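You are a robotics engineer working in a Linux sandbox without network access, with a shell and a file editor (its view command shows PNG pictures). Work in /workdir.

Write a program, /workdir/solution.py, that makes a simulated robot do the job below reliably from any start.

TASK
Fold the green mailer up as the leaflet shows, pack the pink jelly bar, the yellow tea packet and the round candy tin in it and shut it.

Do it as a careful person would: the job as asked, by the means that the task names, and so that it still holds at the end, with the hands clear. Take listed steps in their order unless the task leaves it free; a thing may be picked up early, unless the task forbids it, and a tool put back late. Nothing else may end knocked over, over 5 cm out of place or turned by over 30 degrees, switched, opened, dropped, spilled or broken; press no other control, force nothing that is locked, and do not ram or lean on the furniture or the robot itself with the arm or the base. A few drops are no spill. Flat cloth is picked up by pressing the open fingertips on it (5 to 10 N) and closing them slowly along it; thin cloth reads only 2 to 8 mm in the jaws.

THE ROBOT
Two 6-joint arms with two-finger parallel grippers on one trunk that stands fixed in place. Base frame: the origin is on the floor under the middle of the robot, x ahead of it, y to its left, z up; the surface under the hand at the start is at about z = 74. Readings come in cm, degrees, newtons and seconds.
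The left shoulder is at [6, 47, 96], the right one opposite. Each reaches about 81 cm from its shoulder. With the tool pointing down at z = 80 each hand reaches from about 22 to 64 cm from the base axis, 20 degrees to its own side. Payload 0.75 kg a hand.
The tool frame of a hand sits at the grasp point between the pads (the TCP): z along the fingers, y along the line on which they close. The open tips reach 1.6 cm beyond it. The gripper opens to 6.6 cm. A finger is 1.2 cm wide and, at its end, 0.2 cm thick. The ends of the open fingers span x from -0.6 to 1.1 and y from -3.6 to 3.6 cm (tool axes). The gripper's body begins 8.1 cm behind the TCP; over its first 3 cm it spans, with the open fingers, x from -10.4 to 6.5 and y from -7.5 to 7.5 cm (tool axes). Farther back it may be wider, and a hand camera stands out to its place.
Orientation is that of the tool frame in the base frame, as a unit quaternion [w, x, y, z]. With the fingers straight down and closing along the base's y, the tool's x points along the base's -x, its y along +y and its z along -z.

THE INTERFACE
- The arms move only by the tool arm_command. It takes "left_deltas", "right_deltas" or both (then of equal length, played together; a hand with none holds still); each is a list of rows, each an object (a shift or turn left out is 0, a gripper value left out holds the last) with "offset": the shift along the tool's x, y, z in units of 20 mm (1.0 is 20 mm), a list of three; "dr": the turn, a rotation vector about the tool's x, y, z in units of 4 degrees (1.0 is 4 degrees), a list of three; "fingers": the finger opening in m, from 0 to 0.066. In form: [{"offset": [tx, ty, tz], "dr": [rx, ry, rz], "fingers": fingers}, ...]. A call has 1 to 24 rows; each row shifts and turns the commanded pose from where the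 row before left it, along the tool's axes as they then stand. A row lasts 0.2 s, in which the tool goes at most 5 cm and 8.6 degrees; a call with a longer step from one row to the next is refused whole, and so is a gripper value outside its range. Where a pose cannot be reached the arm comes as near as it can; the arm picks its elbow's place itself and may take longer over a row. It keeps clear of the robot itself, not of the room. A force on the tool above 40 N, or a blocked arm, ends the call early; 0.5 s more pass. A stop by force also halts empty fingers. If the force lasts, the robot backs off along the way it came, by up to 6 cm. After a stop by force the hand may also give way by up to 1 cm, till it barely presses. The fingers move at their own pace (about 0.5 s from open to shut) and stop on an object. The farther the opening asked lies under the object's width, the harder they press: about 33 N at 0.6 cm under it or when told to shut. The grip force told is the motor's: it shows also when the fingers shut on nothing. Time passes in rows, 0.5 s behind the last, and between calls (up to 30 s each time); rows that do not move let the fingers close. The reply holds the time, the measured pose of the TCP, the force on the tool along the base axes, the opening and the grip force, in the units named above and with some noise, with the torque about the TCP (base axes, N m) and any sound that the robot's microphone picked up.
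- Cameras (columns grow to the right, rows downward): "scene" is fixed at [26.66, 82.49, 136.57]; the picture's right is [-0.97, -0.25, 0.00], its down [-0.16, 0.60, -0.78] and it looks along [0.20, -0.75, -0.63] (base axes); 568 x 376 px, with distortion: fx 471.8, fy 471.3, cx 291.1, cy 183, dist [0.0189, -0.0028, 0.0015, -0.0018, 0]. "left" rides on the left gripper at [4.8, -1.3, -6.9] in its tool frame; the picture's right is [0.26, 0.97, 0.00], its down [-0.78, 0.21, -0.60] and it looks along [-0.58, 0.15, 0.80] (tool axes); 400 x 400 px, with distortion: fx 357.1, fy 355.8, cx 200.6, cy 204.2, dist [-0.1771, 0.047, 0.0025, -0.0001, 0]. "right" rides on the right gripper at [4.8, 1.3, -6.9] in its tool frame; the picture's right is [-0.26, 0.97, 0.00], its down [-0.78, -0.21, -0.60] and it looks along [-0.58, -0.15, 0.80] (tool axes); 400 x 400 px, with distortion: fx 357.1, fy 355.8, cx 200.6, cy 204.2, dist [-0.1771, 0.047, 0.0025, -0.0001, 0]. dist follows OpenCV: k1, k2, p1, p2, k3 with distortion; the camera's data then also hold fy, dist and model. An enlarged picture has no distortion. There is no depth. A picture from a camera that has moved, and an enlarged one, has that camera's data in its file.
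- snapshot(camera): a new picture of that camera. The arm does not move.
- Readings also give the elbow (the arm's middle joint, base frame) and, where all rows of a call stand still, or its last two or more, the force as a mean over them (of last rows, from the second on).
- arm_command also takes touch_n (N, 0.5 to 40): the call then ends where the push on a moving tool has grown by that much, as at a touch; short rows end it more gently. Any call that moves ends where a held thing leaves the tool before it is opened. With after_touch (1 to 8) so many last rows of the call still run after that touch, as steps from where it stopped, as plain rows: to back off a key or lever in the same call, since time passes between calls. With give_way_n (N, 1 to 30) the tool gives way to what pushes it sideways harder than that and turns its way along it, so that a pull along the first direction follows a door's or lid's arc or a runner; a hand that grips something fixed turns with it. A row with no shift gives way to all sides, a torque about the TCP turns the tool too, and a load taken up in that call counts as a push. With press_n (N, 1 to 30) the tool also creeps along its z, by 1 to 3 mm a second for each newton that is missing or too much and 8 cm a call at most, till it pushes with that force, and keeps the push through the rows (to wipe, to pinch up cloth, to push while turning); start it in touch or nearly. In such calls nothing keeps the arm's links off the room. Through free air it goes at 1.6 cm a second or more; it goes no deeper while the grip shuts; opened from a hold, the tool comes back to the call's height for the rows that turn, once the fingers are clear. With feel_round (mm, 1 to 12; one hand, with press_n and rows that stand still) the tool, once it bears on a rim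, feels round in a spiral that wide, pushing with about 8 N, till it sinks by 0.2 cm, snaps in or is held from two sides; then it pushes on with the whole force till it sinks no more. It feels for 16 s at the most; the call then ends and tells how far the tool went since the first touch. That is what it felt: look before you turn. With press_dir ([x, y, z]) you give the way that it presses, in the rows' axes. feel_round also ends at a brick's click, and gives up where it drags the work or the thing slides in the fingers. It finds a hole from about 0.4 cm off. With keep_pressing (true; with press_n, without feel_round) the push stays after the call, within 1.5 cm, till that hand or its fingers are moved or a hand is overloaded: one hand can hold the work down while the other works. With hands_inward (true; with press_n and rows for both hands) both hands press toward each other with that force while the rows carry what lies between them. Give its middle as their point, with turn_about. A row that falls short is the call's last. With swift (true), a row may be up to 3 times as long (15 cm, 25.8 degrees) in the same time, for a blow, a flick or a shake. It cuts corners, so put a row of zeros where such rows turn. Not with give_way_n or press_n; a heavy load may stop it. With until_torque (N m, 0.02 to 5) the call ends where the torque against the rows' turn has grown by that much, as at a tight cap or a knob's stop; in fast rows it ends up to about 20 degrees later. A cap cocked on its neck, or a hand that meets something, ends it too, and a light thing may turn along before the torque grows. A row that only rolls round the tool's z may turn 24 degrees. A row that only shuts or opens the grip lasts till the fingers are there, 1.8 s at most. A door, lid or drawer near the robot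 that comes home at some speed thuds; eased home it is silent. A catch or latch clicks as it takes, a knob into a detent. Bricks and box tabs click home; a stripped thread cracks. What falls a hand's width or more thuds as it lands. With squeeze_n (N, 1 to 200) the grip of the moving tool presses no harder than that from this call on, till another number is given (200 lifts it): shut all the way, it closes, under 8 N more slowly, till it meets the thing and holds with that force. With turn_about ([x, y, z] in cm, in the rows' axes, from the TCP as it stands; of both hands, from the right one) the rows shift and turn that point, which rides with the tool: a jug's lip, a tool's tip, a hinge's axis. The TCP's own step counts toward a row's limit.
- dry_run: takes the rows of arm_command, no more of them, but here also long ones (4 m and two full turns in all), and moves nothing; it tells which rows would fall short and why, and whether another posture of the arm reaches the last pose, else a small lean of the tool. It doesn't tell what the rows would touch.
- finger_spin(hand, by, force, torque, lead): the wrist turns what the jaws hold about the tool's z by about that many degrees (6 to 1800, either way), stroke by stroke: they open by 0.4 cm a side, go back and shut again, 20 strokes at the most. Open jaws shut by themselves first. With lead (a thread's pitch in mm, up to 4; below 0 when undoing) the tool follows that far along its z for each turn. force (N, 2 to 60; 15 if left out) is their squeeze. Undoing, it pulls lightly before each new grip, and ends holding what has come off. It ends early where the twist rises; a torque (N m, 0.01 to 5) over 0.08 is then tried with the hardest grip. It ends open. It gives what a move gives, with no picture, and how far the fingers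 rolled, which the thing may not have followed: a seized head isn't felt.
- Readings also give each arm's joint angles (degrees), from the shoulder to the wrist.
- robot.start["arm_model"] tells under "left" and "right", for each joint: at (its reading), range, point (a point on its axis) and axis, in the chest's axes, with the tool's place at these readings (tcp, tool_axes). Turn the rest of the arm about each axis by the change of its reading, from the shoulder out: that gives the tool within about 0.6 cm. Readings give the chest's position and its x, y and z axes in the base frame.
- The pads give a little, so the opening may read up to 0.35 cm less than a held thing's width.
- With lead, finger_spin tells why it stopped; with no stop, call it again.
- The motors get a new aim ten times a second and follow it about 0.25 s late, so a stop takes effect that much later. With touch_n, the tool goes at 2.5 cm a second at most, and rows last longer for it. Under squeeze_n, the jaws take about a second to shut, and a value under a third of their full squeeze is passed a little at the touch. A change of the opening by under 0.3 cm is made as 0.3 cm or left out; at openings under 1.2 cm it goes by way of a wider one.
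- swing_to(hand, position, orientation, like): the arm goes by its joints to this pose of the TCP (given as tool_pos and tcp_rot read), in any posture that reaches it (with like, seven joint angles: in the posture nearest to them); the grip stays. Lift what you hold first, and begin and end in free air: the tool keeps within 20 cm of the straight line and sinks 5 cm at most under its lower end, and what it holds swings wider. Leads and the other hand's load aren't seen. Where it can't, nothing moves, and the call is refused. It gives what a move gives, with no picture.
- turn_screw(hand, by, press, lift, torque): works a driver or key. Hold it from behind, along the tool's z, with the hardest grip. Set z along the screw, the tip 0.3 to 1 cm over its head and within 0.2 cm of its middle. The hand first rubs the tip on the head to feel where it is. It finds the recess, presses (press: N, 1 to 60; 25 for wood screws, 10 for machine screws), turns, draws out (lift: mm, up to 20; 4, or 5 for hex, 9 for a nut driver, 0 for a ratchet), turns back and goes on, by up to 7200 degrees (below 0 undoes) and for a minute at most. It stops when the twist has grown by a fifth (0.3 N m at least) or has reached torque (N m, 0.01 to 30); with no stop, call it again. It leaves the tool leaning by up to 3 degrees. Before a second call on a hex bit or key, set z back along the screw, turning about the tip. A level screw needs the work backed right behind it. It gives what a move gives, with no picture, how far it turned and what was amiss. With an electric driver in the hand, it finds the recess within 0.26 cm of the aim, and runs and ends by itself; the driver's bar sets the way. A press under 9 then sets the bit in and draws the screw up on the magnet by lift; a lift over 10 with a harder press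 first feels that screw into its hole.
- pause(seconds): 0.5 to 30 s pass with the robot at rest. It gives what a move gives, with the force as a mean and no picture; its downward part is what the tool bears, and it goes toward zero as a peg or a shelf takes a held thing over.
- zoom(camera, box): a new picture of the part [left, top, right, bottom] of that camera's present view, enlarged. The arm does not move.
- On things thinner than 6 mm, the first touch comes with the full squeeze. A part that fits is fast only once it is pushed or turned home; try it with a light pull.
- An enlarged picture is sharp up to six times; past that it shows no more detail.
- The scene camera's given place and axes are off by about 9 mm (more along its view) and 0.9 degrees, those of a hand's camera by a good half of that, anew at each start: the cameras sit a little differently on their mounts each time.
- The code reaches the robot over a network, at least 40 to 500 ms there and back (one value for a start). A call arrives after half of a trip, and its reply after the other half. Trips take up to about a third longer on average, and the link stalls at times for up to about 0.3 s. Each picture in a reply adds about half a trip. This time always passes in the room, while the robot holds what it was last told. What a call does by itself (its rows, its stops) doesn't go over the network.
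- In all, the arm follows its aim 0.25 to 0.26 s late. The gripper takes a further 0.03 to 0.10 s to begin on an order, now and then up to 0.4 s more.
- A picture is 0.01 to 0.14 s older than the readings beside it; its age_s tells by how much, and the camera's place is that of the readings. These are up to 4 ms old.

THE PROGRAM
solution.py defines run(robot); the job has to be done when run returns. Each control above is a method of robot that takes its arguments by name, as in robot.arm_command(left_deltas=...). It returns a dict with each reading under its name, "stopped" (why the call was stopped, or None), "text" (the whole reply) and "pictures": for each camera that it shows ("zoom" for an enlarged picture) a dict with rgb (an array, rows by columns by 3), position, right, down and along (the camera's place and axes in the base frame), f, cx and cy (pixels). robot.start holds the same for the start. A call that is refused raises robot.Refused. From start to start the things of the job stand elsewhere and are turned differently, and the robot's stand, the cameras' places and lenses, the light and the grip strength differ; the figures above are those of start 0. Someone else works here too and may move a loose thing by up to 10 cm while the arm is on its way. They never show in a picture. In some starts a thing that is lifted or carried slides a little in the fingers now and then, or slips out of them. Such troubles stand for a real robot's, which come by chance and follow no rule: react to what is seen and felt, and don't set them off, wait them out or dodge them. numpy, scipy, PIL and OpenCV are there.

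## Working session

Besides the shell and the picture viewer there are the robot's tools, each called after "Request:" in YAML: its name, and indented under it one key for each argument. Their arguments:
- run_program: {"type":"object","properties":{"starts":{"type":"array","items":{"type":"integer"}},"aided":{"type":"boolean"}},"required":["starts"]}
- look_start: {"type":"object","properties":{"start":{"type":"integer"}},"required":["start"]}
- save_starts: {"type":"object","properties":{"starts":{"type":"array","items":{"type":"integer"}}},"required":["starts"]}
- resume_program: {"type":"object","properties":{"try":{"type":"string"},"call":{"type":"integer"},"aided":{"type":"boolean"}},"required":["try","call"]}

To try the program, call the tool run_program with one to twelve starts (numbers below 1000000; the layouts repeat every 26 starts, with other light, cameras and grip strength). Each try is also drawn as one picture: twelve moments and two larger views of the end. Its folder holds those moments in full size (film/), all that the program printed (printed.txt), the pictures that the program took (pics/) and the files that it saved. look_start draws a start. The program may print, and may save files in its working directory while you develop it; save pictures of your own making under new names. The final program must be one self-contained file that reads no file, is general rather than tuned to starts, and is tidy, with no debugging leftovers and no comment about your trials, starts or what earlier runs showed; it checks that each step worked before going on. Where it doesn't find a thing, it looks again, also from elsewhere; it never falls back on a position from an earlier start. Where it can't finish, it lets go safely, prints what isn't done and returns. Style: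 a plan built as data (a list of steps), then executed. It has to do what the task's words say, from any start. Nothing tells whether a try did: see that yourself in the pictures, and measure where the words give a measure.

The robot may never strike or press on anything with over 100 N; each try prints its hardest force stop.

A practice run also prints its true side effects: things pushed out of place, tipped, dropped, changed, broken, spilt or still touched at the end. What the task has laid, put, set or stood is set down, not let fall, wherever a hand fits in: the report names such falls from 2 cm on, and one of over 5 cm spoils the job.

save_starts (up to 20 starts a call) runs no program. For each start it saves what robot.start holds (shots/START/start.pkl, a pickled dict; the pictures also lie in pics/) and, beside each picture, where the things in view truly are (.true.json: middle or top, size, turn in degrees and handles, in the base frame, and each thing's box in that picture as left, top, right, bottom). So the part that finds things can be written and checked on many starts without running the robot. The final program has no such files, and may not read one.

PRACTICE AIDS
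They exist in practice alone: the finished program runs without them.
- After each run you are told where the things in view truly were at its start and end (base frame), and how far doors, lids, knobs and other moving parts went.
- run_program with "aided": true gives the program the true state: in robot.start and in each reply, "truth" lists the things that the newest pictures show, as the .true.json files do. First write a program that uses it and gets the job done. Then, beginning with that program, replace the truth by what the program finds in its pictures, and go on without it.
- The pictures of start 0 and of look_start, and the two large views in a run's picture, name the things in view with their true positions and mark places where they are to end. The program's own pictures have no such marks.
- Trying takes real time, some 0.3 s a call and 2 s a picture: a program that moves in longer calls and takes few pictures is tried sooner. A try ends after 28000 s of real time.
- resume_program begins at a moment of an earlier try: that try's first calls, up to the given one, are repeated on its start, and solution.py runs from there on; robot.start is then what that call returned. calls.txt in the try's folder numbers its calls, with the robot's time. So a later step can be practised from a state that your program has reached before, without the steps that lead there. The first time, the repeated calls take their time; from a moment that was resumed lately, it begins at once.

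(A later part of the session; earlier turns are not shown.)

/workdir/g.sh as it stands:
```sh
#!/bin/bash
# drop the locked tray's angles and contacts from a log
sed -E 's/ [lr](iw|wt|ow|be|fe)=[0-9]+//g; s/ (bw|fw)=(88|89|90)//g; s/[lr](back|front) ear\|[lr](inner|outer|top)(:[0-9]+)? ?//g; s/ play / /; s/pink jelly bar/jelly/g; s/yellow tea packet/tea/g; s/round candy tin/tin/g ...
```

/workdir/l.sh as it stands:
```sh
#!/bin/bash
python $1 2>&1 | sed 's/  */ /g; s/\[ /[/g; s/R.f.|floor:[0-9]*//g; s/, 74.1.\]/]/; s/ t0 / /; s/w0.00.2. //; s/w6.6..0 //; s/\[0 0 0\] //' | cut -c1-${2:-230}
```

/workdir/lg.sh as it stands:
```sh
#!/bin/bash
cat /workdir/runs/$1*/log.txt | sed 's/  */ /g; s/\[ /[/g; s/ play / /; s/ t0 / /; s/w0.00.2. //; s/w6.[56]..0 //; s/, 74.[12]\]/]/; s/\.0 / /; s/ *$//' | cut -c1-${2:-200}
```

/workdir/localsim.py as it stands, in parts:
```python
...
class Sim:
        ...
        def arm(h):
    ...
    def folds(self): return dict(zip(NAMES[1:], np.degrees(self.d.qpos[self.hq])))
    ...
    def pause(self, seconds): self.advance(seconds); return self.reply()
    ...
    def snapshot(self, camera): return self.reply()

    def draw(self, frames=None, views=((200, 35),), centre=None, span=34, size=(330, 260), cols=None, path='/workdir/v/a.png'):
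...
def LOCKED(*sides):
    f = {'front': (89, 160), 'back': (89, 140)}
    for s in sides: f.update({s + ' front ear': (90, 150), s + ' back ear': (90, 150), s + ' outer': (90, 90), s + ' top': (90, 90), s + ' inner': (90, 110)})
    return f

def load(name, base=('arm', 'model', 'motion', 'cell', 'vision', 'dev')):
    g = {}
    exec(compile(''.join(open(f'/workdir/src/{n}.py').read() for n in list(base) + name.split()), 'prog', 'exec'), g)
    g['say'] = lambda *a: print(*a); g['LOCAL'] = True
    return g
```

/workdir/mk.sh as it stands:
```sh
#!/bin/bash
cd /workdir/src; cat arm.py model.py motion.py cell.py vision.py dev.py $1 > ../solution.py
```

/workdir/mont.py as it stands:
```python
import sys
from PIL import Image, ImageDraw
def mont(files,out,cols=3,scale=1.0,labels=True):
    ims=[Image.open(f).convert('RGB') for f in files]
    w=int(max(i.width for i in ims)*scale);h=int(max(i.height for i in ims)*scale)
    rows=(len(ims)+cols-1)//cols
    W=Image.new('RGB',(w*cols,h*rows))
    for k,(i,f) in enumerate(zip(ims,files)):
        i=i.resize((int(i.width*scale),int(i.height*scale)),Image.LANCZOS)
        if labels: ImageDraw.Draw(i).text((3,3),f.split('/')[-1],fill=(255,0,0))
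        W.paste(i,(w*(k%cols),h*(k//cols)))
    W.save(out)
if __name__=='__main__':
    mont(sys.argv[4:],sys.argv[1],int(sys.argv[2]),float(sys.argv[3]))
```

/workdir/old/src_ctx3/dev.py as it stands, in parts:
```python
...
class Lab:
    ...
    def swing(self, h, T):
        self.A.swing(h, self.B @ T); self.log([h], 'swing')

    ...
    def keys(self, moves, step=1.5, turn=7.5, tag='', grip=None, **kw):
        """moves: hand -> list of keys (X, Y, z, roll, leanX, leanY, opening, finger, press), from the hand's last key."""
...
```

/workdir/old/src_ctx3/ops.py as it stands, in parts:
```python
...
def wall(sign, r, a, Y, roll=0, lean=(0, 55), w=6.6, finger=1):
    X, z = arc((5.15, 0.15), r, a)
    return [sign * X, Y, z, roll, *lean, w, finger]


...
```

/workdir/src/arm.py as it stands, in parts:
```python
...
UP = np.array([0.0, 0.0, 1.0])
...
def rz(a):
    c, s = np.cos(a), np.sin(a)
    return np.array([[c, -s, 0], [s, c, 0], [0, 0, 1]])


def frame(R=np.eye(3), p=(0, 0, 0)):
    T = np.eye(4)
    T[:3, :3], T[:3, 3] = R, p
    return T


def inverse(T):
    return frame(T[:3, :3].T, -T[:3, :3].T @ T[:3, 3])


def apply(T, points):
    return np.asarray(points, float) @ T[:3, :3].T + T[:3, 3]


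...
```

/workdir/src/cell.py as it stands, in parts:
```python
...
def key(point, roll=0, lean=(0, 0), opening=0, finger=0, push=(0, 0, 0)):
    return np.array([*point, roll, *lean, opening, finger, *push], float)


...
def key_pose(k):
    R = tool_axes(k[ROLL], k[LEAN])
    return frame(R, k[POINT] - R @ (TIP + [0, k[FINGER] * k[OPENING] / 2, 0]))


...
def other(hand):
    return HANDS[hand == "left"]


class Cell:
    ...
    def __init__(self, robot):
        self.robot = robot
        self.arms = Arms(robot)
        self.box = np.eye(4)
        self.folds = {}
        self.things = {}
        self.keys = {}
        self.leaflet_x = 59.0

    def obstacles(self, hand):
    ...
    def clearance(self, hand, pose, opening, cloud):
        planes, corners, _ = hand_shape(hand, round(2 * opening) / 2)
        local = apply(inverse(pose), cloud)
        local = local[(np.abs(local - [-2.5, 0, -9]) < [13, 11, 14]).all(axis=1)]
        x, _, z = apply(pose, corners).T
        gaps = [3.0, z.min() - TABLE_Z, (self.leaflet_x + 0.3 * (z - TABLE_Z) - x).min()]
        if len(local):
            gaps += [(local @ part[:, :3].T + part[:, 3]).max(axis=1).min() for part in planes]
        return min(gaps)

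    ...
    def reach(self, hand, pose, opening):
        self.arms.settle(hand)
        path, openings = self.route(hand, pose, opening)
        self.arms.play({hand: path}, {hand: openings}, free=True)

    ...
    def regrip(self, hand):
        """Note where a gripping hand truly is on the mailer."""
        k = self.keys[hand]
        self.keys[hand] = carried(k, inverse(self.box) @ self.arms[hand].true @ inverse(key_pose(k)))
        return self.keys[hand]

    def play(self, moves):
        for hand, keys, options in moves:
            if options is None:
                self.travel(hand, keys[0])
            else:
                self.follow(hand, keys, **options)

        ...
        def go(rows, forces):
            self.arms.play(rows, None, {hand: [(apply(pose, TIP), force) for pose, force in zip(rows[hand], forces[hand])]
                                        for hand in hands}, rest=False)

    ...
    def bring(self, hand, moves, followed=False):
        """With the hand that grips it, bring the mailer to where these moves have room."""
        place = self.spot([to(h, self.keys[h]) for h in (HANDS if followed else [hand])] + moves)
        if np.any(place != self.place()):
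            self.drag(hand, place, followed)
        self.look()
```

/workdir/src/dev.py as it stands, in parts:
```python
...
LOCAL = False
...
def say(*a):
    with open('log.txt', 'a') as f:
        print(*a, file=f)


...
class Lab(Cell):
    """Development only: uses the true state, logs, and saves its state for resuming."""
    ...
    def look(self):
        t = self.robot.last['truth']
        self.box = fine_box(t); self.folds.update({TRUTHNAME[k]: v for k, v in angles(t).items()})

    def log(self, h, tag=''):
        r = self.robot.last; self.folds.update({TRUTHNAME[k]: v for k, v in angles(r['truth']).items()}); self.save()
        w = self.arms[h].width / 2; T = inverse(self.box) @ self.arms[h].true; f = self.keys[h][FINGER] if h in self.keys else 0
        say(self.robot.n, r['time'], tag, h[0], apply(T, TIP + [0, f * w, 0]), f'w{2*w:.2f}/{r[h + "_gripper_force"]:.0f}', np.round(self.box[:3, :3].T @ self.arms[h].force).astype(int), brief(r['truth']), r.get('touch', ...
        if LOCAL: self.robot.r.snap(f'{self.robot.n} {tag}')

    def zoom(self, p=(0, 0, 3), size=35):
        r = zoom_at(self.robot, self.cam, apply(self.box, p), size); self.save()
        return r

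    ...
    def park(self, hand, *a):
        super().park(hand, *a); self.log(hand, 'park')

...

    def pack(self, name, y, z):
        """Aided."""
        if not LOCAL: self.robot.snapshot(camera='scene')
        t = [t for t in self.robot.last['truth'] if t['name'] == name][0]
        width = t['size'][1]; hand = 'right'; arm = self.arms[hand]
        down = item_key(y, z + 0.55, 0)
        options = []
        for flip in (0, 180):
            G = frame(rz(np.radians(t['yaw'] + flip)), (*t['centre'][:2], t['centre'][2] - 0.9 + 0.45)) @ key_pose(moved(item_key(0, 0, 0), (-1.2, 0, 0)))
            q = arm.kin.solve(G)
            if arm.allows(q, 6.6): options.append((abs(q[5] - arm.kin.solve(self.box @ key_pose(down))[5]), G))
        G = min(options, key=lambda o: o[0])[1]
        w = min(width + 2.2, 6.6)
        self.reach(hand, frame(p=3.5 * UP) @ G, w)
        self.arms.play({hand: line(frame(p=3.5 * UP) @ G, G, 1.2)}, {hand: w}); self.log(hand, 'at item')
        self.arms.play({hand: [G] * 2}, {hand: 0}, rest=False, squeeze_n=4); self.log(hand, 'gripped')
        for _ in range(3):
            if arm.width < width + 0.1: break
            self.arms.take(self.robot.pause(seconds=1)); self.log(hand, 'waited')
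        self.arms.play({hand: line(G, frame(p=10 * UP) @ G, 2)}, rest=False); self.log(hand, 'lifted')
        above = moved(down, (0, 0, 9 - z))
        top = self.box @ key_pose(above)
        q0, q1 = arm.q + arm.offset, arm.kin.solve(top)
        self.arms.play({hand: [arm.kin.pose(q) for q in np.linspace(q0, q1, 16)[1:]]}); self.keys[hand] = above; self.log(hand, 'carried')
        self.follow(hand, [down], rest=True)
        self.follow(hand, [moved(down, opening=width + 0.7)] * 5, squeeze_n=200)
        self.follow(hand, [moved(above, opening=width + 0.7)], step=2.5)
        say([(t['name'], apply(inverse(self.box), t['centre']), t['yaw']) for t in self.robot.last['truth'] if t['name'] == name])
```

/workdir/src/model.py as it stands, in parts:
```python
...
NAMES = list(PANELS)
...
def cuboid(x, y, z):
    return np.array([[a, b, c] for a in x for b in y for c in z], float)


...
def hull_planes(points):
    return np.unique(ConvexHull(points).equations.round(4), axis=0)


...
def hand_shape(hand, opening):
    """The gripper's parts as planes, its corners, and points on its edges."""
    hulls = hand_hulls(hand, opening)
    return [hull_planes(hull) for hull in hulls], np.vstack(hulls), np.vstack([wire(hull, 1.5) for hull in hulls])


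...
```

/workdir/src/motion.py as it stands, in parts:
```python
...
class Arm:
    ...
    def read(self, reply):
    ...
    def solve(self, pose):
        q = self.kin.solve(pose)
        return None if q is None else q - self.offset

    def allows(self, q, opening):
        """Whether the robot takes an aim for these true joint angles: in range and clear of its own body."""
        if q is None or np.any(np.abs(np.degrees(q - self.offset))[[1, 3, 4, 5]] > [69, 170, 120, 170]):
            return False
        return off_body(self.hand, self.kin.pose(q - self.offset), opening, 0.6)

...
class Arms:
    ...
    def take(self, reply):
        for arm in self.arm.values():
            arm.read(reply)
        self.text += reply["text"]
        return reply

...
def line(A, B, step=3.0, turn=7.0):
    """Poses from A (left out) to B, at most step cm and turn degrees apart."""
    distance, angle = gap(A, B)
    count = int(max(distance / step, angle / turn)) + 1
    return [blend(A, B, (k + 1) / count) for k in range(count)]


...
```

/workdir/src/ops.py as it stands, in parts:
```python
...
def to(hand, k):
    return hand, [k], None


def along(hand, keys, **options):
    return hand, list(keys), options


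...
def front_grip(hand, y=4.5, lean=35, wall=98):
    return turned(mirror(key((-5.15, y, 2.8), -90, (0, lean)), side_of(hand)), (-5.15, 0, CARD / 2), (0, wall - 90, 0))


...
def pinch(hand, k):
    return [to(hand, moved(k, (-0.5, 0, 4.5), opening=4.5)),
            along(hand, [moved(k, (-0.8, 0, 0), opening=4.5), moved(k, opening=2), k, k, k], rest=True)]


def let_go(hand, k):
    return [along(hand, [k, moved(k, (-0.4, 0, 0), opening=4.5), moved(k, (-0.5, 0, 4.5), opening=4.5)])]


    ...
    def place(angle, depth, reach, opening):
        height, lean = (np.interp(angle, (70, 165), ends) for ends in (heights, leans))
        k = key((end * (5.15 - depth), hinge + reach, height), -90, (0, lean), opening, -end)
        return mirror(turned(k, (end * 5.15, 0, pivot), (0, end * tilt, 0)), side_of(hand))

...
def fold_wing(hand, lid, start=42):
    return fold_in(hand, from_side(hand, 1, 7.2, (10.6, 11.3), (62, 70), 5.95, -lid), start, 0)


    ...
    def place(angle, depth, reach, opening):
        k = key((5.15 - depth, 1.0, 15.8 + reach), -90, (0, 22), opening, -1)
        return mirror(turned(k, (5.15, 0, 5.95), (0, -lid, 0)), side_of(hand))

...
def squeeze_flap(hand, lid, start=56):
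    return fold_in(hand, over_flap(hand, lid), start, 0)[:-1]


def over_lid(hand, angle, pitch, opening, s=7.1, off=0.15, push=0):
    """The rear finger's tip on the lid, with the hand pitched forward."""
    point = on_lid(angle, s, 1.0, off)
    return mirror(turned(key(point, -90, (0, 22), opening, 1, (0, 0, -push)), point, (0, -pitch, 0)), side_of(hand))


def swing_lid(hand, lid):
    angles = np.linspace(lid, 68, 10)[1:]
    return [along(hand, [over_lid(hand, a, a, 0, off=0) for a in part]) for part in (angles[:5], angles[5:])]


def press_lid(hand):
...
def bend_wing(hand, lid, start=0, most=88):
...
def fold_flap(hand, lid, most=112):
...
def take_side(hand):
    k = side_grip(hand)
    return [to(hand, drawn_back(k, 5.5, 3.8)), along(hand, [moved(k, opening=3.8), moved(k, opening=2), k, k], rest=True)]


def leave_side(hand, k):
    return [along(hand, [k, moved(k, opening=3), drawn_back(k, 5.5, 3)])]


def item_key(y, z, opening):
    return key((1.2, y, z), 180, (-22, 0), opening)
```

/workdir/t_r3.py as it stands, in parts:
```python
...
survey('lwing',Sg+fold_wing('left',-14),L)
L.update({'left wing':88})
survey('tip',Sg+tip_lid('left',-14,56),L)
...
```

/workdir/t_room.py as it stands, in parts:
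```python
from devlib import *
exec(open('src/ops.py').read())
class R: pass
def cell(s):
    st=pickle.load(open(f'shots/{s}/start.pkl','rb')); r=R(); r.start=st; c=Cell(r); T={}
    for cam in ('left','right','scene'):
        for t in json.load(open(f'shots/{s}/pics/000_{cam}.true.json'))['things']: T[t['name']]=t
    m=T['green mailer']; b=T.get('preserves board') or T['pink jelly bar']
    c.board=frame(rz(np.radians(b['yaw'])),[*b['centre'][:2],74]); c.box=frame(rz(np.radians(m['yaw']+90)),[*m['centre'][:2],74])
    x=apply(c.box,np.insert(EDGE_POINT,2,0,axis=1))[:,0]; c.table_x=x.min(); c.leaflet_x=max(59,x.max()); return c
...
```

Request:
resume_program:
  try: "053_start6"
  call: 267
  aided: true

```text
start 6: the program ran to its end; ended at 760 s after 27 calls; force stops 0; side effects: none; picture: runs/054_start6/film.png
truly, at the start (base frame, cm): green mailer middle [32.1, 3.1, 74.1], turned -98.0 degrees; pink jelly bar middle [38.9, -23.8, 75.8], turned -78.0 degrees; green mailer inside top [32.5, 3.0, 74.3], turned -98.0 degrees; yellow tea packet middle [46.3, -22.3, 75.8], turned -78.0 degrees; round candy tin middle [30.6, -25.5, 75.8], turned -78.0 degrees; preserves board middle [38.3, -24.0, 74.4], turned -78.0 degrees; green mailer back wall middle [40.1, 2.0, 74.1], turned to -0.0 degrees (shut 90.0, open 0.0); green mailer left back ear middle [41.3, 12.1, 74.1], turned to 0.0 degrees (shut 90.0, open 0.0); green mailer front wall middle [24.2, 4.2, 74.1], turned to -0.0 degrees (shut 90.0, open 0.0); green mailer left outer wall middle [33.6, 14.2, 74.1], turned to -0.0 degrees (shut 90.0, open 0.0); green mailer right inner wall middle [29.7, -14.4, 74.1], turned to -0.0 degrees (shut 90.0, open 0.0); green mailer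 right back ear middle [38.5, -8.1, 74.1], turned to 0.0 degrees (shut 90.0, open 0.0); green mailer right outer wall middle [30.6, -8.1, 74.1], turned to -0.0 degrees (shut 90.0, open 0.0); green mailer lid middle [47.9, 0.9, 74.1], turned to -0.0 degrees (shut 90.0, open 0.0); green mailer left wall top middle [34.1, 17.4, 74.1], turned to -0.0 degrees (shut 90.0, open 0.0); green mailer left front ear middle [25.7, 14.3, 74.1], turned to -0.0 degrees (shut 90.0, open 0.0)
truly, at the end (base frame, cm): green mailer middle [48.0, 8.3, 74.1], turned -64.0 degrees; pink jelly bar middle [48.0, 9.6, 75.2], turned 17.0 degrees; yellow tea packet middle [48.7, 5.4, 75.2], turned 18.0 degrees; napkin middle [36.1, 62.0, 75.6], its own corners [[27.4, 66.1, 74.5], [38.9, 70.6, 74.6], [41.9, 55.7, 77.3], [34.6, 52.8, 74.4]], 37% lying open; preserves board middle [38.3, -24.0, 74.4], turned -78.0 degrees; green mailer tuck flap middle [44.8, 6.7, 84.4], turned to 103.9 degrees (shut 90.0, open 0.0); green mailer right wall top middle [51.6, 1.1, 80.0], turned to 81.1 degrees (shut 90.0, open 0.0); green mailer left wall top middle [44.5, 15.4, 80.0], turned to 78.9 degrees (shut 90.0, open 0.0)
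truly, parts that move: green mailer back wall turns from 90 (shut) to 0 (open) degrees: -0 at the start, -0 to 91.2 on the way, 91.2 at the end; green mailer left back ear turns from 90 (shut) to 0 (open) degrees: 0 at the start, 0 to 90 on the way, 89.5 at the end; green mailer front wall turns from 90 (shut) to 0 (open) degrees: -0 at the start, -0 to 89.5 on the way, 89.4 at the end; green mailer left outer wall turns from 90 (shut) to 0 (open) degrees: -0 at the start, -0 to 90.4 on the way, 89.6 at the end; green mailer right inner wall turns from 90 (shut) to 0 (open) degrees: -0 at the start, -0 to 99 on the way, 98.1 at the end; green mailer right back ear turns from 90 (shut) to 0 (open) degrees: 0 at the start, 0 to 90 on the way, 89.4 at the end; green mailer right outer wall turns from 90 (shut) to 0 (open) degrees: -0 at the start, -0 to 90.4 on the way, 89.6 at the end; green mailer lid turns from 90 (shut) to 0 (open) degrees: -0 at the start, -16.5 to 81.8 on the way, 67.5 at the end
```

```bash
cd /workdir; ./lg.sh 054 300 | ./g.sh | cut -c1-150; ls runs/054_start6/pics | grep png | tr '\n' ' '; grep -i -n "sound\|click" runs/054_start6/text.txt | head
```

```text
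269 695.6 to l [2.27 11.05 11.27] [-6 3 2] [44.0, 1.4] -89 llw=81 rlw=85
270 697.7 l [3.15 9.25 11.23] [-2 2 -4] [44.0, 1.4] -89 llw=81 rlw=85
271 699.8 l [3.75 6.18 11.28] w3.34/1 [-14 9 5] [44.0, 1.4] -90 llw=117 l=-14 rlw=85
272 702 l [6.43 4.98 11.05] w0.40/33 [-7 10 6] [44.5, 1.1, 74.3] -91.0 t1 llw=172 l=-15 rlw=85
273 703.9 l [1.61 10.06 11.1 ] w6.09/0 [15 -6 -8] [44.4, 1.1] -91 llw=92 rlw=85
274 709.1 park l [-20.31 47.5 20.17] [6 2 -2] [44.3, 1.2] -90 l=-14 rlw=85
spot [45. 7.5 30. ] {}
275 712.6 dragged r [-0.83 -8.38 3.97] w0.84/28 [-14 -7 2] [45.5, 7.1] -62 l=-14 rlw=85
276 717.6 to l [6.47 0.95 20.82] [1 -2 1] [45.6, 7.1] -62 llw=92 l=-14 rlw=85 tf=55
277 719.6 l [5.02 1.04 17.98] [14 -20 2] [45.6, 7.1] -62 llw=92 l=-10 rlw=85 tf=58
278 721.7 l [4.69 0.95 15.65] w3.30/0 [4 -4 10] [45.6, 7.1] -62 llw=92 l=-11 rlw=85 tf=112
279 723.8 l [6.92 0.87 14.44] w0.42/13 [-5 13 14] [45.6, 7.1] -62 llw=92 l=-14 rlw=85 tf=172
280 726.6 r [-4.09 -8.37 8.02] w2.96/0 [16 7 -8] [45.7, 7.0] -63 llw=92 l=-14 rlw=85 tf=172
283 736.1 park r [-33.03 -24.41 24.14] [9 2 0] [45.7, 6.9] -63 llw=92 l=-14 rlw=85 tf=172
285 739.2 l [1.1 0.44 13.25] w0.36/33 [-2 -3 10] [46.6, 7.1] -63 llw=92 l=34 rlw=86 tf=172
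286 741.6 l [-1.48 0.85 8.87] w0.34/32 [2 11 7] [47.1, 8.0] -62 bw=91 llw=92 l=71 rlw=88 tf=172
288 744.4 l [-1.38 1.1 7.98] w4.28/0 [1 1 -5] [48.3, 8.6] -65 bw=91 llw=92 l=77 rlw=89 tf=103
289 746.5 l [-1.6 0.87 7.27] w5.04/0 [5 -6 23] [48.2, 8.4] -64 bw=91 llw=92 l=82 rlw=89 tf=103
290 748.2 l [-2.14 1.17 9.46] w5.02/0 [0 2 -9] [48.1, 8.3] -64 bw=91 llw=92 l=68 rlw=88 tf=104
291 753.5 park l [1.97 52.79 20.29] [8 -1 1] [48.0, 8.3] -64 rlw=88 tf=104
294 759.9 l [1.97 52.79 20.29] [8 -1 1] [48.0, 8.3] -64 rlw=88 tf=104
349_zoom.png 352_zoom.png 357_zoom.png 358_zoom.png 
```

```bash
cd /workdir && python mont.py v/a.png 2 1 runs/054_start6/pics/352_zoom.png runs/054_start6/pics/358_zoom.png; grep -A14 "^--- 289" runs/054_start6/text.txt | cut -c1-250
```

```text
--- 289 arm_command {'left_deltas': 7} None 
time: 746.5
left_tool_pos: [43.2, 7.18, 82.9]
left_tcp_rot: [0.153, 0.478, 0.855, -0.13]
left_force: [7.2, -3.0, 23.1]
left_wrist_torque: [0.51, -0.36, 0.09]
left_gripper_width: 5.04
left_gripper_force: 0.5
left_joint angles: [43.3, 34.7, 0.0, 87.5, 16.5, 38.0, -26.4]
left_elbow: [22.01, 31.89, 117.31]
right_tool_pos: [28.06, -30.15, 100.04]
right_tcp_rot: [0.002, -0.023, 1.0, -0.008]
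right_force: [2.5, 2.8, -2.2]
right_wrist_torque: [0.05, -0.27, 0.0]
right_gripper_width: 6.55
```

View /workdir/v/a.png

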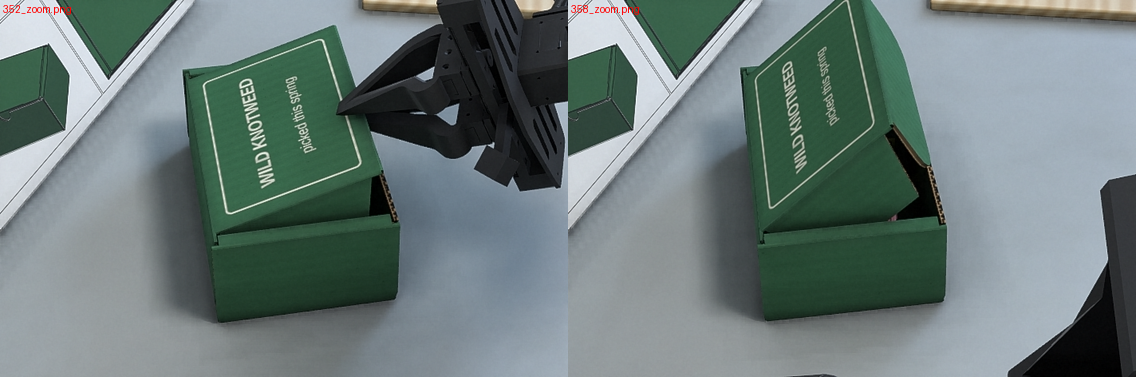

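```bash
cd /workdir
python - <<'E'
s=open('src/cell.py').read()
s=s.replace('''        self.keys = {}
        self.leaflet_x''','''        self.keys = {}
        self.load = {}
        self.leaflet_x''')
s=s.replace('''        planes, corners, _ = hand_shape(hand, round(2 * opening) / 2)
''','''        planes, corners, _ = hand_shape(hand, round(2 * max(opening, self.arms[hand].width * (hand in self.load))) / 2)
        if hand in self.load:
            planes, corners = planes + [self.load[hand][0]], np.vstack([corners, self.load[hand][1]])
''')
open('src/cell.py','w').write(s)
s=open('src/ops.py').read()
a=s.index('def item_key')
s=s[:a]+'''def item_key(x, y, z, opening):
    return key((x, y, z + 0.4), 180, (-22, 0), opening)


def put_in(size, y, level):
    """Lower a held thing into the mailer, slide it up to the back wall and let go."""
    def at(x, z, opening=0):
        return item_key(x, y, level + z, opening)

    x = min(4.2 - size[0] / 2, 1.0)
    last = x + (1.1 if size[0] > 7 else 0)
    return [to('right', at(x, 8.5 - level)), along('right', [at(x, 3), at(x, 0.6), at(last, 0.4), at(last, -0.1)], step=1.2, rest=True),
            along('right', [at(last, -0.1, size[1] + 0.7)] * 5, squeeze_n=200),
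            along('right', [at(x, 8.5 - level, size[1] + 0.7)], step=2.5)]
'''
open('src/ops.py','w').write(s)
s=open('src/dev.py').read()
a=s.index('    def pack(')
s=s[:a]+'''    def pack(self, name, y, z):
        """Aided."""
        if not LOCAL: self.robot.snapshot(camera='scene')
        t = [t for t in self.robot.last['truth'] if t['name'] == name][0]
        size = {'p': (8, 3.4, 1.8), 'y': (6.6, 4.4, 1.8), 'r': (5, 5, 1.8)}[name[0]]; hand = 'right'; arm = self.arms[hand]
        w = min(size[1] + 2.2, 6.6); cloud = self.obstacles(hand); options = []
        grasp = key_pose(item_key(0, 0, 0, 0))
        for flip in (0, 180):
            G = frame(rz(np.radians(t['yaw'] + flip)), (*t['centre'][:2], t['centre'][2] - 0.9)) @ grasp
            q = arm.kin.solve(G)
            if arm.allows(q, 6.6): options.append((self.clearance(hand, G, w, cloud) + 0.1 * G[1, 2], G))
        G = max(options, key=lambda o: o[0])[1]
        self.reach(hand, frame(p=3.5 * UP) @ G, w)
        self.arms.play({hand: line(frame(p=3.5 * UP) @ G, G, 1.2)}, {hand: w}); self.log(hand, 'at item')
        self.arms.play({hand: [G] * 2}, {hand: 0}, rest=False, squeeze_n=4); self.log(hand, 'gripped')
        for _ in range(3):
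            if arm.width < size[1] + 0.1: break
            self.arms.take(self.robot.pause(seconds=1)); self.log(hand, 'waited')
        self.arms.play({hand: line(G, frame(p=2.5 * UP) @ G, 1.3)}, rest=False); self.log(hand, 'lifted')
        body = apply(inverse(grasp), cuboid(*np.outer(size[:2], (-0.5, 0.5)), (0, size[2])))
        self.load[hand] = hull_planes(body), body
        self.play(put_in(size, y, z)); self.load.clear()
        if not LOCAL: self.robot.snapshot(camera='scene')
        self.look()
        say([(t['name'], apply(inverse(self.box), t['centre']), t['yaw'] - self.place()[2]) for t in self.robot.last['truth'] if 'mailer' not in t['name'] and 'yaw' in t and 'board' not in t['name']])
'''
open('src/dev.py','w').write(s)
E
cat > src/x_26.py <<'E'
def run(robot):
    c = Lab(robot, 6, ('052_start6', 185)); c.look()
    c.folds.update({'lid': -14, 'flap': 0})
    c.pack('pink jelly bar', 2.3, 0.3)
    c.pack('yellow tea packet', -2.35, 0.3)
    c.pack('round candy tin', 0, 2.1); c.park('right'); c.look(); c.zoom()
    c.play(pinch('left', front_grip('left', 1.5, 35, 89))); c.look(); c.regrip('left')
    c.bring('left', take_side('left') + fold_flap('right', -14)); c.play(let_go('left', c.keys['left'])); c.look()
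    c.play(take_side('left')); c.look(); c.regrip('left')
    M = fold_flap('right', c.folds['lid']); c.bring('left', M); c.play(M); c.look()
    for hand in ('right', 'left'):
        M = bend_wing(hand, c.folds['lid'], c.folds.get(hand + ' wing', 0)); c.bring(other(hand), M + fold_wing(hand, c.folds['lid'])); c.play(M); c.look()
        c.play(fold_wing(hand, c.folds['lid'], c.folds[hand + ' wing'])); c.park(hand); c.look(); c.zoom()
        if hand == 'right':
            c.bring('left', take_side('right'))
            c.play(leave_side('left', c.keys['left'])); c.park('left'); c.look()
            c.play(take_side('right')); c.look(); c.regrip('right')
    lid = c.folds['lid']
    M = squeeze_flap('left', lid); c.bring('right', M + swing_lid('left', lid) + press_lid('left')); c.play(M); c.look()
    c.play(leave_side('right', c.keys['right'])); c.park('right'); c.zoom()
    c.keys['left'] = over_lid('left', lid, lid, 0, off=0); c.regrip('left'); c.play(swing_lid('left', lid)); c.look(); c.zoom()
    c.play(press_lid('left'))
    c.park('left'); c.zoom()
    if not LOCAL: c.zoom(); r = c.robot.pause(seconds=5); c.log('left')
E
cat > t_l1.py <<'E'
from loc import *
S=Sim(6,pose=(36.2,0.1,0),folds={**LOCKED('left','right'),'left wing':(10,0),'lid':(-14,0)})
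for n,v in (('lid',-14),('left wing',10)): S.rest[NAMES.index(n)-1]=v
go(S,'ops x_26')
S.draw(S.frames[-16:],views=((250,25),),cols=4,size=(300,240))
E
./l.sh t_l1.py 500 | ./g.sh | cut -c1-200 | head -36; ./mk.sh "ops.py x_26.py"
```

```text
4 10.1 at item r [2.92 -24. 1.29] w5.60/0 [35.62, 0.07] -89.1 llw=10 l=-14 
5 11.4 gripped r [2.93 -24. 1.29] w3.95/0 [35.62, 0.07] -89.1 llw=10 l=-14 
6 12.4 waited r [2.94 -24. 1.29] w3.40/4 [0 0 2] [35.62, 0.07] -89.1 llw=10 l=-14 R.f0|jelly:4 R.f1|jelly:5 
7 13.6 lifted r [2.96 -24.02 3.77] w3.40/4 [35.62, 0.07] -89.1 llw=10 l=-14 R.f0|jelly:4 R.f1|jelly:4 
9 23.8 to r [0.18 2.28 8.84] w3.40/4 [35.62, 0.07] -89.1 llw=10 l=-14 R.f0|jelly:4 R.f1|jelly:4 
10 27.2 r [1.29 2.29 0.67] w3.40/4 [0 0 1] [35.69, 0.11] -89.3 llw=10 l=-14 R.f0|jelly:4 R.f1|jelly:4 :2 
11 30.7 r [1.33 2.33 0.63] w4.10/0 [35.71, 0.12] -89.3 llw=10 l=-14 R.f0|jelly:33 R.f1|jelly:33 :2 
12 32.3 r [0.22 2.34 8.96] w4.10/0 [35.71, 0.12] -89.3 llw=10 l=-14 
[('jelly', array([0.99, 2.28, 1.21]), np.float64(-179.93005200552093)), ('tea', array([10.23, -22.67, 1.8 ]), np.float64(-77.54774214035737)), ('tin', array([-4.7 , -26.61, 1.8 ]), np.float64(-78.7087
15 44.7 at item r [10.2 -22.68 1.29] [35.72, 0.13] -89.3 llw=10 l=-14 
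16 46.0 gripped r [10.21 -22.67 1.29] w4.95/0 [35.72, 0.13] -89.4 llw=10 l=-14 
17 47.0 waited r [10.21 -22.67 1.28] w4.40/4 [0 0 1] [35.72, 0.13] -89.4 llw=10 l=-14 R.f0|tea:4 R.f1|tea:4 
18 48.2 lifted r [10.23 -22.66 3.78] w4.40/4 [35.72, 0.13] -89.4 llw=10 l=-14 R.f0|tea:4 R.f1|tea:4 
20 58.4 to r [0.89 -2.35 8.86] w4.40/4 [35.72, 0.13] -89.4 llw=10 l=-14 R.f0|tea:4 R.f1|tea:4 
21 61.8 r [0.93 -2.37 0.67] w4.40/4 [35.78, 0.21] -89.6 llw=10 l=-14 R.f0|tea:10 R.f1|jelly:1 R.f1|tea:8 :1 :4 
22 66.1 r [0.99 -2.32 0.65] w5.10/0 [35.89, 0.17] -89.9 llw=10 l=-14 R.f0|rinner R.f0|tea:33 R.f1|jelly:2 R.f1|tea:33 :2 :2 
23 67.7 r [0.96 -2.35 8.95] w5.10/0 [35.93, 0.15] -90.0 llw=10 l=-14 R.f0|rinner 
[('jelly', array([0.86, 2.85, 1.2 ]), np.float64(175.1782323566443)), ('tea', array([0.79, -2.43, 1.2 ]), np.float64(-179.29952052099782)), ('tin', array([-3.88, -27.75, 1.8 ]), np.float64(-80.9081450
26 79.7 at item r [-3.9 -27.76 1.3 ] [36.21, 0.25] -91.7 llw=10 l=-14 
27 81.0 gripped r [-3.88 -27.76 1.3 ] w4.99/2 [36.24, 0.26] -91.8 llw=10 l=-14 
28 82.2 lifted r [-3.86 -27.76 3.79] w4.99/4 [36.27, 0.27] -92.0 llw=10 l=-14 R.f0|tin:4 R.f1|tin:4 
30 92.4 to r [0.99 0. 8.87] w4.99/4 [36.51, 0.35] -93.5 llw=10 l=-14 R.f0|tin:4 R.f1|tin:4 
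31 95.4 r [1.1 -0.05 2.49] w4.99/4 [36.63, 0.37] -94.1 llw=10 l=-14 R.f0|tin:5 R.f1|tin:4 :2 :2 :2 :2 
32 99.1 r [1.19 -0.06 2.44] w5.70/0 [36.83, 0.39] -95.2 llw=10 l=-14 R.f0|tin:33 R.f1|tin:33 :2 :4 :2 :4 
33 100.7 r [1.11 -0.03 8.96] w5.70/0 [36.92, 0.39] -95.6 llw=10 l=-14 
[('jelly', array([0.88, 2.84, 1.2 ]), np.float64(175.21323923274207)), ('tea', array([0.79, -2.43, 1.2 ]), np.float64(180.7183013190306)), ('tin', array([0.69, -0.39, 3. ]), np.float64(183.79677669253
35 108.5 park r [-6.18 -31.14 24.23] [37.41, 0.35] -97.8 llw=10 l=-14 :1 
38 115.2 to l [-5.7 1.5 7.31] w4.50/0 [37.81, 0.31] -99.7 llw=10 l=-14 
39 119.8 l [-5.17 1.5 2.81] w0.38/2 [4 0 0] [37.43, 0.39] -99.0 llw=10 l=-14 L.f0|front:4 :1 :1 
spot [41. 0. -15.] {}
40 122.2 dragged l [-5.13 1.29 2.82] w0.39/2 [4 0 0] [41.1, -0.04] -104.5 llw=10 l=-14 L.f0|front:4 :1 
41 124.6 l [-5.7 1.34 7.33] w4.50/0 [41.22, 0.03] -104.0 llw=10 l=-14 3 3 :1 
42 129.6 to l [-4.2 8.02 8.32] w3.80/0 [41.53, -0.04] -105.5 llw=10 l=-14 :1 
43 135.3 l [-0.68 7.96 4.11] w0.99/2 [0 1 0] [41.65, -0.14] -105.9 llw=10 l=-14 L.f0|linner:2 L.f1|louter:2 :1 
spot [41.65 -0.14 -15.89] {}
44 140.9 to r [8.28 -9.49 18.23] w5.00/0 [41.65, -0.14] -105.9 llw=10 l=-14 L.f0|front L.f0|linner:2 L.f1|louter:2 
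```

```bash
cd /workdir && python - <<'E'
s=open('src/ops.py').read()
s=s.replace('''            along('right', [at(last, -0.1, size[1] + 0.7)] * 5, squeeze_n=200),
            along('right', [at(x, 8.5 - level, size[1] + 0.7)], step=2.5)]''','''            along('right', [at(last, -0.1, wide)], grip=wide), along('right', [at(x, 8.5 - level, wide)], step=2.5, squeeze_n=200)]''')
s=s.replace('''    x = min(4.2 - size[0] / 2, 1.0)
''','''    x, wide = min(4.2 - size[0] / 2, 1.0), size[1] + 0.6
''')
open('src/ops.py','w').write(s)
s=open('src/x_26.py').read()
s=s.replace("2.3, 0.3","2.8, 0.3").replace("-2.35, 0.3","-2.3, 0.3")
open('src/x_26.py','w').write(s)
E
./l.sh t_l1.py 500 | ./g.sh | cut -c1-200 | sed -n '6,18p'; ./mk.sh "ops.py x_26.py"
```

```text
10 27.4 r [1.29 2.8 0.67] w3.40/4 [35.69, 0.11] -89.3 llw=10 l=-14 R.f0|jelly:5 R.f1|jelly:4 :3 
11 28.9 r [1.31 2.82 0.62] w4.00/0 [35.7, 0.11] -89.3 llw=10 l=-14 R.f0|jelly:4 R.f1|jelly:4 
12 30.5 r [0.22 2.83 8.96] w4.00/0 [35.7, 0.12] -89.3 llw=10 l=-14 
[('jelly', array([1. , 2.76, 1.2 ]), np.float64(-179.98445656710723)), ('tea', array([10.25, -22.64, 1.8 ]), np.float64(-77.64096941265909)), ('tin', array([-4.76, -26.49, 1.8 ]), np.float64(-78.66850
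15 42.9 at item r [10.23 -22.64 1.29] [35.75, 0.14] -89.6 llw=10 l=-14 
16 44.2 gripped r [10.24 -22.64 1.29] w4.95/0 [35.75, 0.14] -89.6 llw=10 l=-14 
17 45.2 waited r [10.24 -22.63 1.28] w4.40/4 [35.75, 0.15] -89.7 llw=10 l=-14 R.f0|tea:4 R.f1|tea:4 
18 46.4 lifted r [10.25 -22.63 3.78] w4.40/4 [35.76, 0.15] -89.7 llw=10 l=-14 R.f0|tea:5 R.f1|tea:4 
20 56.6 to r [0.89 -2.31 8.86] w4.40/4 [35.79, 0.17] -89.9 llw=10 l=-14 R.f0|tea:4 R.f1|tea:4 
21 60.0 r [0.93 -2.3 0.66] w4.40/4 [0 0 1] [35.84, 0.19] -90.2 llw=10 l=-14 R.f0|tea:5 R.f1|tea:4 :3 
22 61.7 r [0.94 -2.28 0.63] w5.00/0 [35.89, 0.22] -90.4 llw=10 l=-14 R.f0|rinner R.f0|tea:4 R.f1|tea:4 :2 
23 63.3 r [0.93 -2.29 8.95] w5.00/0 [35.93, 0.2] -90.4 llw=10 l=-14 R.f0|rinner 
[('jelly', array([0.91, 3.05, 1.2 ]), np.float64(177.23142567853355)), ('tea', array([0.73, -2.37, 1.2 ]), np.float64(-179.09418576135946)), ('tin', array([-3.74, -27.7 , 1.8 ]), np.float64(-79.308796
```

Request:
resume_program:
  try: "052_start6"
  call: 185
  aided: true

```text
start 6: the program ran to its end; ended at 750 s after 102 calls; force stops 0; side effects: none; picture: runs/055_start6/film.png
truly, at the start (base frame, cm): green mailer middle [32.1, 3.1, 74.1], turned -98.0 degrees; pink jelly bar middle [38.9, -23.8, 75.8], turned -78.0 degrees; green mailer inside top [32.5, 3.0, 74.3], turned -98.0 degrees; yellow tea packet middle [46.3, -22.3, 75.8], turned -78.0 degrees; round candy tin middle [30.6, -25.5, 75.8], turned -78.0 degrees; preserves board middle [38.3, -24.0, 74.4], turned -78.0 degrees; green mailer back wall middle [40.1, 2.0, 74.1], turned to -0.0 degrees (shut 90.0, open 0.0); green mailer left back ear middle [41.3, 12.1, 74.1], turned to 0.0 degrees (shut 90.0, open 0.0); green mailer front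 wall middle [24.2, 4.2, 74.1], turned to -0.0 degrees (shut 90.0, open 0.0); green mailer left outer wall middle [33.6, 14.2, 74.1], turned to -0.0 degrees (shut 90.0, open 0.0); green mailer right inner wall middle [29.7, -14.4, 74.1], turned to -0.0 degrees (shut 90.0, open 0.0); green mailer right back ear middle [38.5, -8.1, 74.1], turned to 0.0 degrees (shut 90.0, open 0.0); green mailer right outer wall middle [30.6, -8.1, 74.1], turned to -0.0 degrees (shut 90.0, open 0.0); green mailer lid middle [47.9, 0.9, 74.1], turned to -0.0 degrees (shut 90.0, open 0.0); green mailer left wall top middle [34.1, 17.4, 74.1], turned to -0.0 degrees (shut 90.0, open 0.0); green mailer left front ear middle [25.7, 14.3, 74.1], turned to -0.0 degrees (shut 90.0, open 0.0)
truly, at the end (base frame, cm): green mailer middle [48.2, 9.3, 74.1], turned -62.0 degrees; napkin middle [36.1, 62.0, 75.6], its own corners [[27.4, 66.1, 74.5], [38.9, 70.6, 74.6], [41.9, 55.7, 77.3], [34.6, 52.8, 74.4]], 37% lying open; preserves board middle [38.3, -24.0, 74.4], turned -78.0 degrees; green mailer left wall top middle [44.4, 16.3, 80.0], turned to 77.7 degrees (shut 90.0, open 0.0); green mailer tuck flap middle [44.8, 7.4, 83.8], turned to 103.9 degrees (shut 90.0, open 0.0); green mailer left lid wing middle [44.6, 15.4, 81.4], turned to 92.9 degrees (shut 90.0, open 0.0); green mailer left outer wall middle [44.2, 16.6, 77.1], turned to 89.6 degrees (shut 90.0, open 0.0); green mailer right wall top middle [52.0, 2.2, 80.0], turned to 81.2 degrees (shut 90.0, open 0.0)
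truly, parts that move: green mailer back wall turns from 90 (shut) to 0 (open) degrees: -0 at the start, -0 to 91.4 on the way, 91.3 at the end; green mailer left back ear turns from 90 (shut) to 0 (open) degrees: 0 at the start, 0 to 0 on the way, 0 at the end; green mailer front wall turns from 90 (shut) to 0 (open) degrees: -0 at the start, -0 to 89.6 on the way, 89.3 at the end; green mailer left outer wall turns from 90 (shut) to 0 (open) degrees: -0 at the start, -0 to 90.4 on the way, 89.6 at the end; green mailer right inner wall turns from 90 (shut) to 0 (open) degrees: -0 at the start, -0 to 98.9 on the way, 98 at the end; green mailer right back ear turns from 90 (shut) to 0 (open) degrees: 0 at the start, 0 to 90 on the way, 89.5 at the end; green mailer right outer wall turns from 90 (shut) to 0 (open) degrees: -0 at the start, -0 to 90.4 on the way, 89.6 at the end; green mailer lid turns from 90 (shut) to 0 (open) degrees: -0 at the start, -17.1 to 91.5 on the way, 68.1 at the end
```

```bash
cd /workdir; ./lg.sh 055 300 | ./g.sh | cut -c1-130 | grep -v "park\| to \|spot"; ls runs/055_start6/pics | grep png | tr '\n' ' '; grep -i -n "sound\|click" runs/055_start6/text.txt | head
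```

```text
189 472.4 at item r [0.06 -24.51 1.39] w5.61/0 [-8 -3 3] [36.2, 0.1] -90 l=-13
190 473.9 gripped r [0.79 -24.31 1.26] w3.99/0 [1 1 4] [36.2, 0.1] -90 l=-13
191 475.6 waited r [1.06 -24.26 1.22] w3.38/4 [0 0 6] [36.2, 0.1] -90 l=-13
192 476.7 lifted r [1.02 -24.3 3.49] w3.38/4 [-2 1 -10] [36.2, 0.1] -90 l=-13
195 490.5 r [1.17 2.87 0.74] w3.38/4 [-3 -3 4] [36.5, 0.3] -90 llw=10 l=-13
196 491.9 r [1.26 2.96 0.62] w3.97/0 [-8 -15 5] [36.5, 0.3] -90 llw=10 l=-13
197 493.4 r [0.19 2.57 8.27] w3.99/0 [1 0 -7] [36.5, 0.2] -90 llw=10 l=-13
[('jelly', array([1.03, 2.48, 1.2 ]), np.float64(-178.84041921726052)), ('tea', array([9.9, -22.5, 1.8]), np.float64(-77.840419217
202 507.3 at item r [9.86 -22.38 1.33] [-1 -2 2] [36.5, 0.2] -90 l=-13
203 508.5 gripped r [9.85 -22.44 1.26] w5.27/0 [2 2 5] [36.5, 0.2] -90 l=-13
204 510.2 waited r [9.82 -22.46 1.23] w4.35/4 [0 -1 7] [36.5, 0.2] -90 l=-13
205 511.3 lifted r [9.8 -22.55 3.63] w4.35/4 [4 3 -8] [36.5, 0.2] -90 l=-13
208 525 r [1.09 -2.11 0.77] w4.35/4 [3 4 4] [36.6, 0.4] -90.0 llw=10 l=-13
209 526.5 r [1.04 -2.12 0.68] w5.04/0 [-3 -4 6] [36.7, 0.2] -90 llw=10 l=-13
210 528 r [0.91 -2.43 8.32] w5.04/0 [-1 1 -9] [36.7, 0.1] -90.0 llw=10 l=-13
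[('jelly', array([0.67, 3.47, 1.2 ]), np.float64(171.84041921726055)), ('tea', array([1.05, -2.23, 1.2 ]), np.float64(178.84041921
215 540.7 at item r [-5.98 -25.66 1.38] [-3 -1 3] [36.7, 0.1] -90 l=-13
216 541.8 gripped r [-6.04 -25.75 1.27] w5.25/0 [-8 -3 4] [36.7, 0.1] -90 l=-13
217 543.5 waited r [-6.04 -25.61 1.29] w4.91/4 [-1 0 3] [36.7, 0.1] -90 l=-13
218 544.6 lifted r [-6.12 -25.68 3.5 ] w4.91/4 [-1 0 -11] [36.7, 0.1] -90 l=-13
221 557.8 r [1.05 0.04 2.58] w4.91/4 [-8 -16 3] [36.7, 0.1] -90 llw=10 l=-13
222 559.3 r [1.1 -0.02 2.36] w5.61/0 [-2 -2 6] [36.7, 0.1] -90 llw=10 l=-13
223 560.8 r [1.1 -0.12 8.56] w5.61/0 [1 1 -8] [36.5, -0.2] -89 llw=10 l=-13
[('jelly', array([0.71, 3.43, 1.2 ]), np.float64(172.22315828541517)), ('tea', array([1.03, -2.27, 1.2 ]), np.float64(-180.7768417
230 578.9 l [-5.18 1.58 2.78] w0.19/33 [-1 1 2] [36.7, -0.3] -89 l=-13
231 581.8 dragged l [-5.32 1.74 2.74] w0.19/33 [-9 5 3] [41.1, 0.2] -104 l=-13
232 584.1 l [-5.9 1.76 6.73] w4.45/0 [6 -4 -9] [41.1, 0.2] -105 llw=10 l=-13
234 592.4 l [-0.79 8.03 3.95] w0.84/33 [-4 4 1] [41.2, 0.2] -105 llw=10 l=-13
236 601.3 r [8.15 -4.32 18.23] w0.19/32 [-2 -2 3] [41.2, 0.2] -105 llw=10 l=-15 tf=3
237 605.4 r [4.67 -4.19 15.4 ] w0.19/33 [-6 -8 10] [41.4, 0.3] -105 llw=10 l=-13 rlw=-4 tf=112
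238 609.3 r [5.63 -9.43 17.16] w2.98/0 [8 9 -10] [41.4, 0.2] -104 llw=10 l=-14 rlw=-1 tf=57
239 611.7 dragged l [-0.86 7.74 3.94] w0.84/32 [5 -8 2] [42.0, 1.2] -100 llw=10 l=-14 rlw=-1 tf=57
241 620.4 r [6.53 -10.19 11.48] w0.19/33 [-7 -5 1] [42.0, 1.3] -100 llw=10 l=-14 rlw=-2 tf=57
242 623.9 r [3.56 -7.11 12.56] w0.19/33 [-6 -13 2] [42.0, 1.4] -100 llw=10 l=-14 rlw=87 tf=57
243 627.2 r [3.12 -11.56 15.45] w2.98/0 [9 12 -6] [42.1, 1.4] -100 llw=10 l=-14 rlw=42 tf=57
245 633.3 r [3.44 -9.24 10.78] [4 0 -9] [42.1, 1.4] -100 llw=10 l=-12 rlw=52
246 635.4 r [4.05 -6.32 11.23] w3.28/0 [-9 -11 6] [42.2, 1.4, 74.4] -99 t1 llw=10 l=-13 rlw=100 tf=57
247 637.5 r [6.88 -5.08 11.15] w0.23/33 [-8 -14 6] [42.8, 1.8, 74.5] -97 t3 llw=10 l=-14 rlw=172 tf=57
248 639.4 r [1.88 -9.9 11.25] w6.05/0 [10 9 -9] [42.6, 1.8] -98 llw=10 rlw=93
251 647.6 dragged l [-0.89 7.84 3.99] w0.84/33 [-8 10 3] [44.1, 1.3] -95 llw=10 l=-14 tf=57
252 649.7 l [-4.42 8.02 7.68] w3.02/0 [9 -11 -8] [43.9, 1.4] -93 llw=10 l=-14 rlw=93 tf=57
257 668.7 r [-0.58 -7.91 4.02] w0.84/27 [2 5 1] [43.9, 1.2] -93 l=-14 rlw=93 tf=57
259 676.6 l [6.14 9.9 11.68] w0.19/33 [4 -2 2] [44.0, 1.2] -93 llw=9 l=-14 rlw=93 tf=57
260 680.1 l [3.73 7.37 12.43] w0.19/33 [-11 13 2] [43.9, 1.2] -93 llw=87 l=-15 rlw=93 tf=57
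261 683.2 l [3.24 11.66 15.27] w2.98/0 [13 -8 -6] [44.0, 1.2] -93 llw=42 l=-14 rlw=93 tf=57
263 688.8 l [3.34 9.34 10.69] [18 -4 -8] [44.0, 1.2] -93 llw=54 l=-12 rlw=93
264 691 l [3.98 6.41 11.24] w3.28/1 [-15 10 6] [44.2, 1.1, 74.3] -94.0 t1 llw=103 l=-14 rlw=93 tf=57
265 693.1 l [6.75 5.52 10.96] w0.32/12 [-15 13 6] [44.6, 0.9, 74.4] -96 t2 llw=172 l=-15 rlw=93
266 695 l [1.71 10.11 11.04] w6.05/0 [16 -6 -9] [44.4, 0.9] -95.0 llw=93 l=-14 rlw=93
269 704.2 dragged r [-0.52 -7.97 4.31] w0.84/34 [-1 -1 3] [45.4, 7.5] -61 t1 l=-14 rlw=93 tf=57
271 710.9 l [5.07 1.01 17.93] [13 -21 2] [45.4, 7.5] -62 llw=93 l=-11 rlw=93 tf=59
272 713 l [4.8 0.98 15.55] w3.34/1 [4 -1 9] [45.4, 7.5] -62.0 llw=93 l=-13 rlw=93 tf=114
273 715.2 l [7.13 0.89 14.48] w0.44/10 [-4 11 12] [45.4, 7.5] -62 llw=93 l=-16 rlw=93 tf=172
274 717.5 r [-4. -7.84 8.04] w2.96/0 [15 7 -7] [45.4, 7.4] -62 llw=93 l=-17 rlw=93 tf=172
278 729.1 l [1.16 0.42 13.35] w0.34/32 [-2 -2 11] [46.4, 7.4] -63 llw=93 l=34 rlw=93 tf=172
279 731.5 l [-1.42 0.95 8.98] w0.34/33 [3 12 7] [47.0, 8.5] -61 bw=91 llw=93 l=70 rlw=93 tf=172
281 734.3 l [-1.28 1.24 7.93] w4.30/0 [1 -1 -6] [48.3, 9.3] -62 bw=91 llw=93 l=77 rlw=93 tf=103
282 736.9 l [-2.26 1.31 5.91] w5.12/0 [1 -2 12] [48.2, 9.3] -62 bw=91 llw=93 l=92 rlw=93 tf=98
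283 738.6 l [-2.12 1.16 9.52] w5.12/0 [-1 1 -8] [48.2, 9.3] -62 bw=91 llw=93 l=68 rlw=93 tf=104
287 750.2 l [1.78 52.17 20.13] [8 -2 0] [48.2, 9.3] -62 llw=93 rlw=93 tf=104
240_scene.png 253_scene.png 254_scene.png 267_scene.png 268_scene.png 281_scene.png 284_zoom.png 309_zoom.png 329_zoom.png 338_zoom.png 342_zoom.png 347_zoom.png 348_zoom.png 
```

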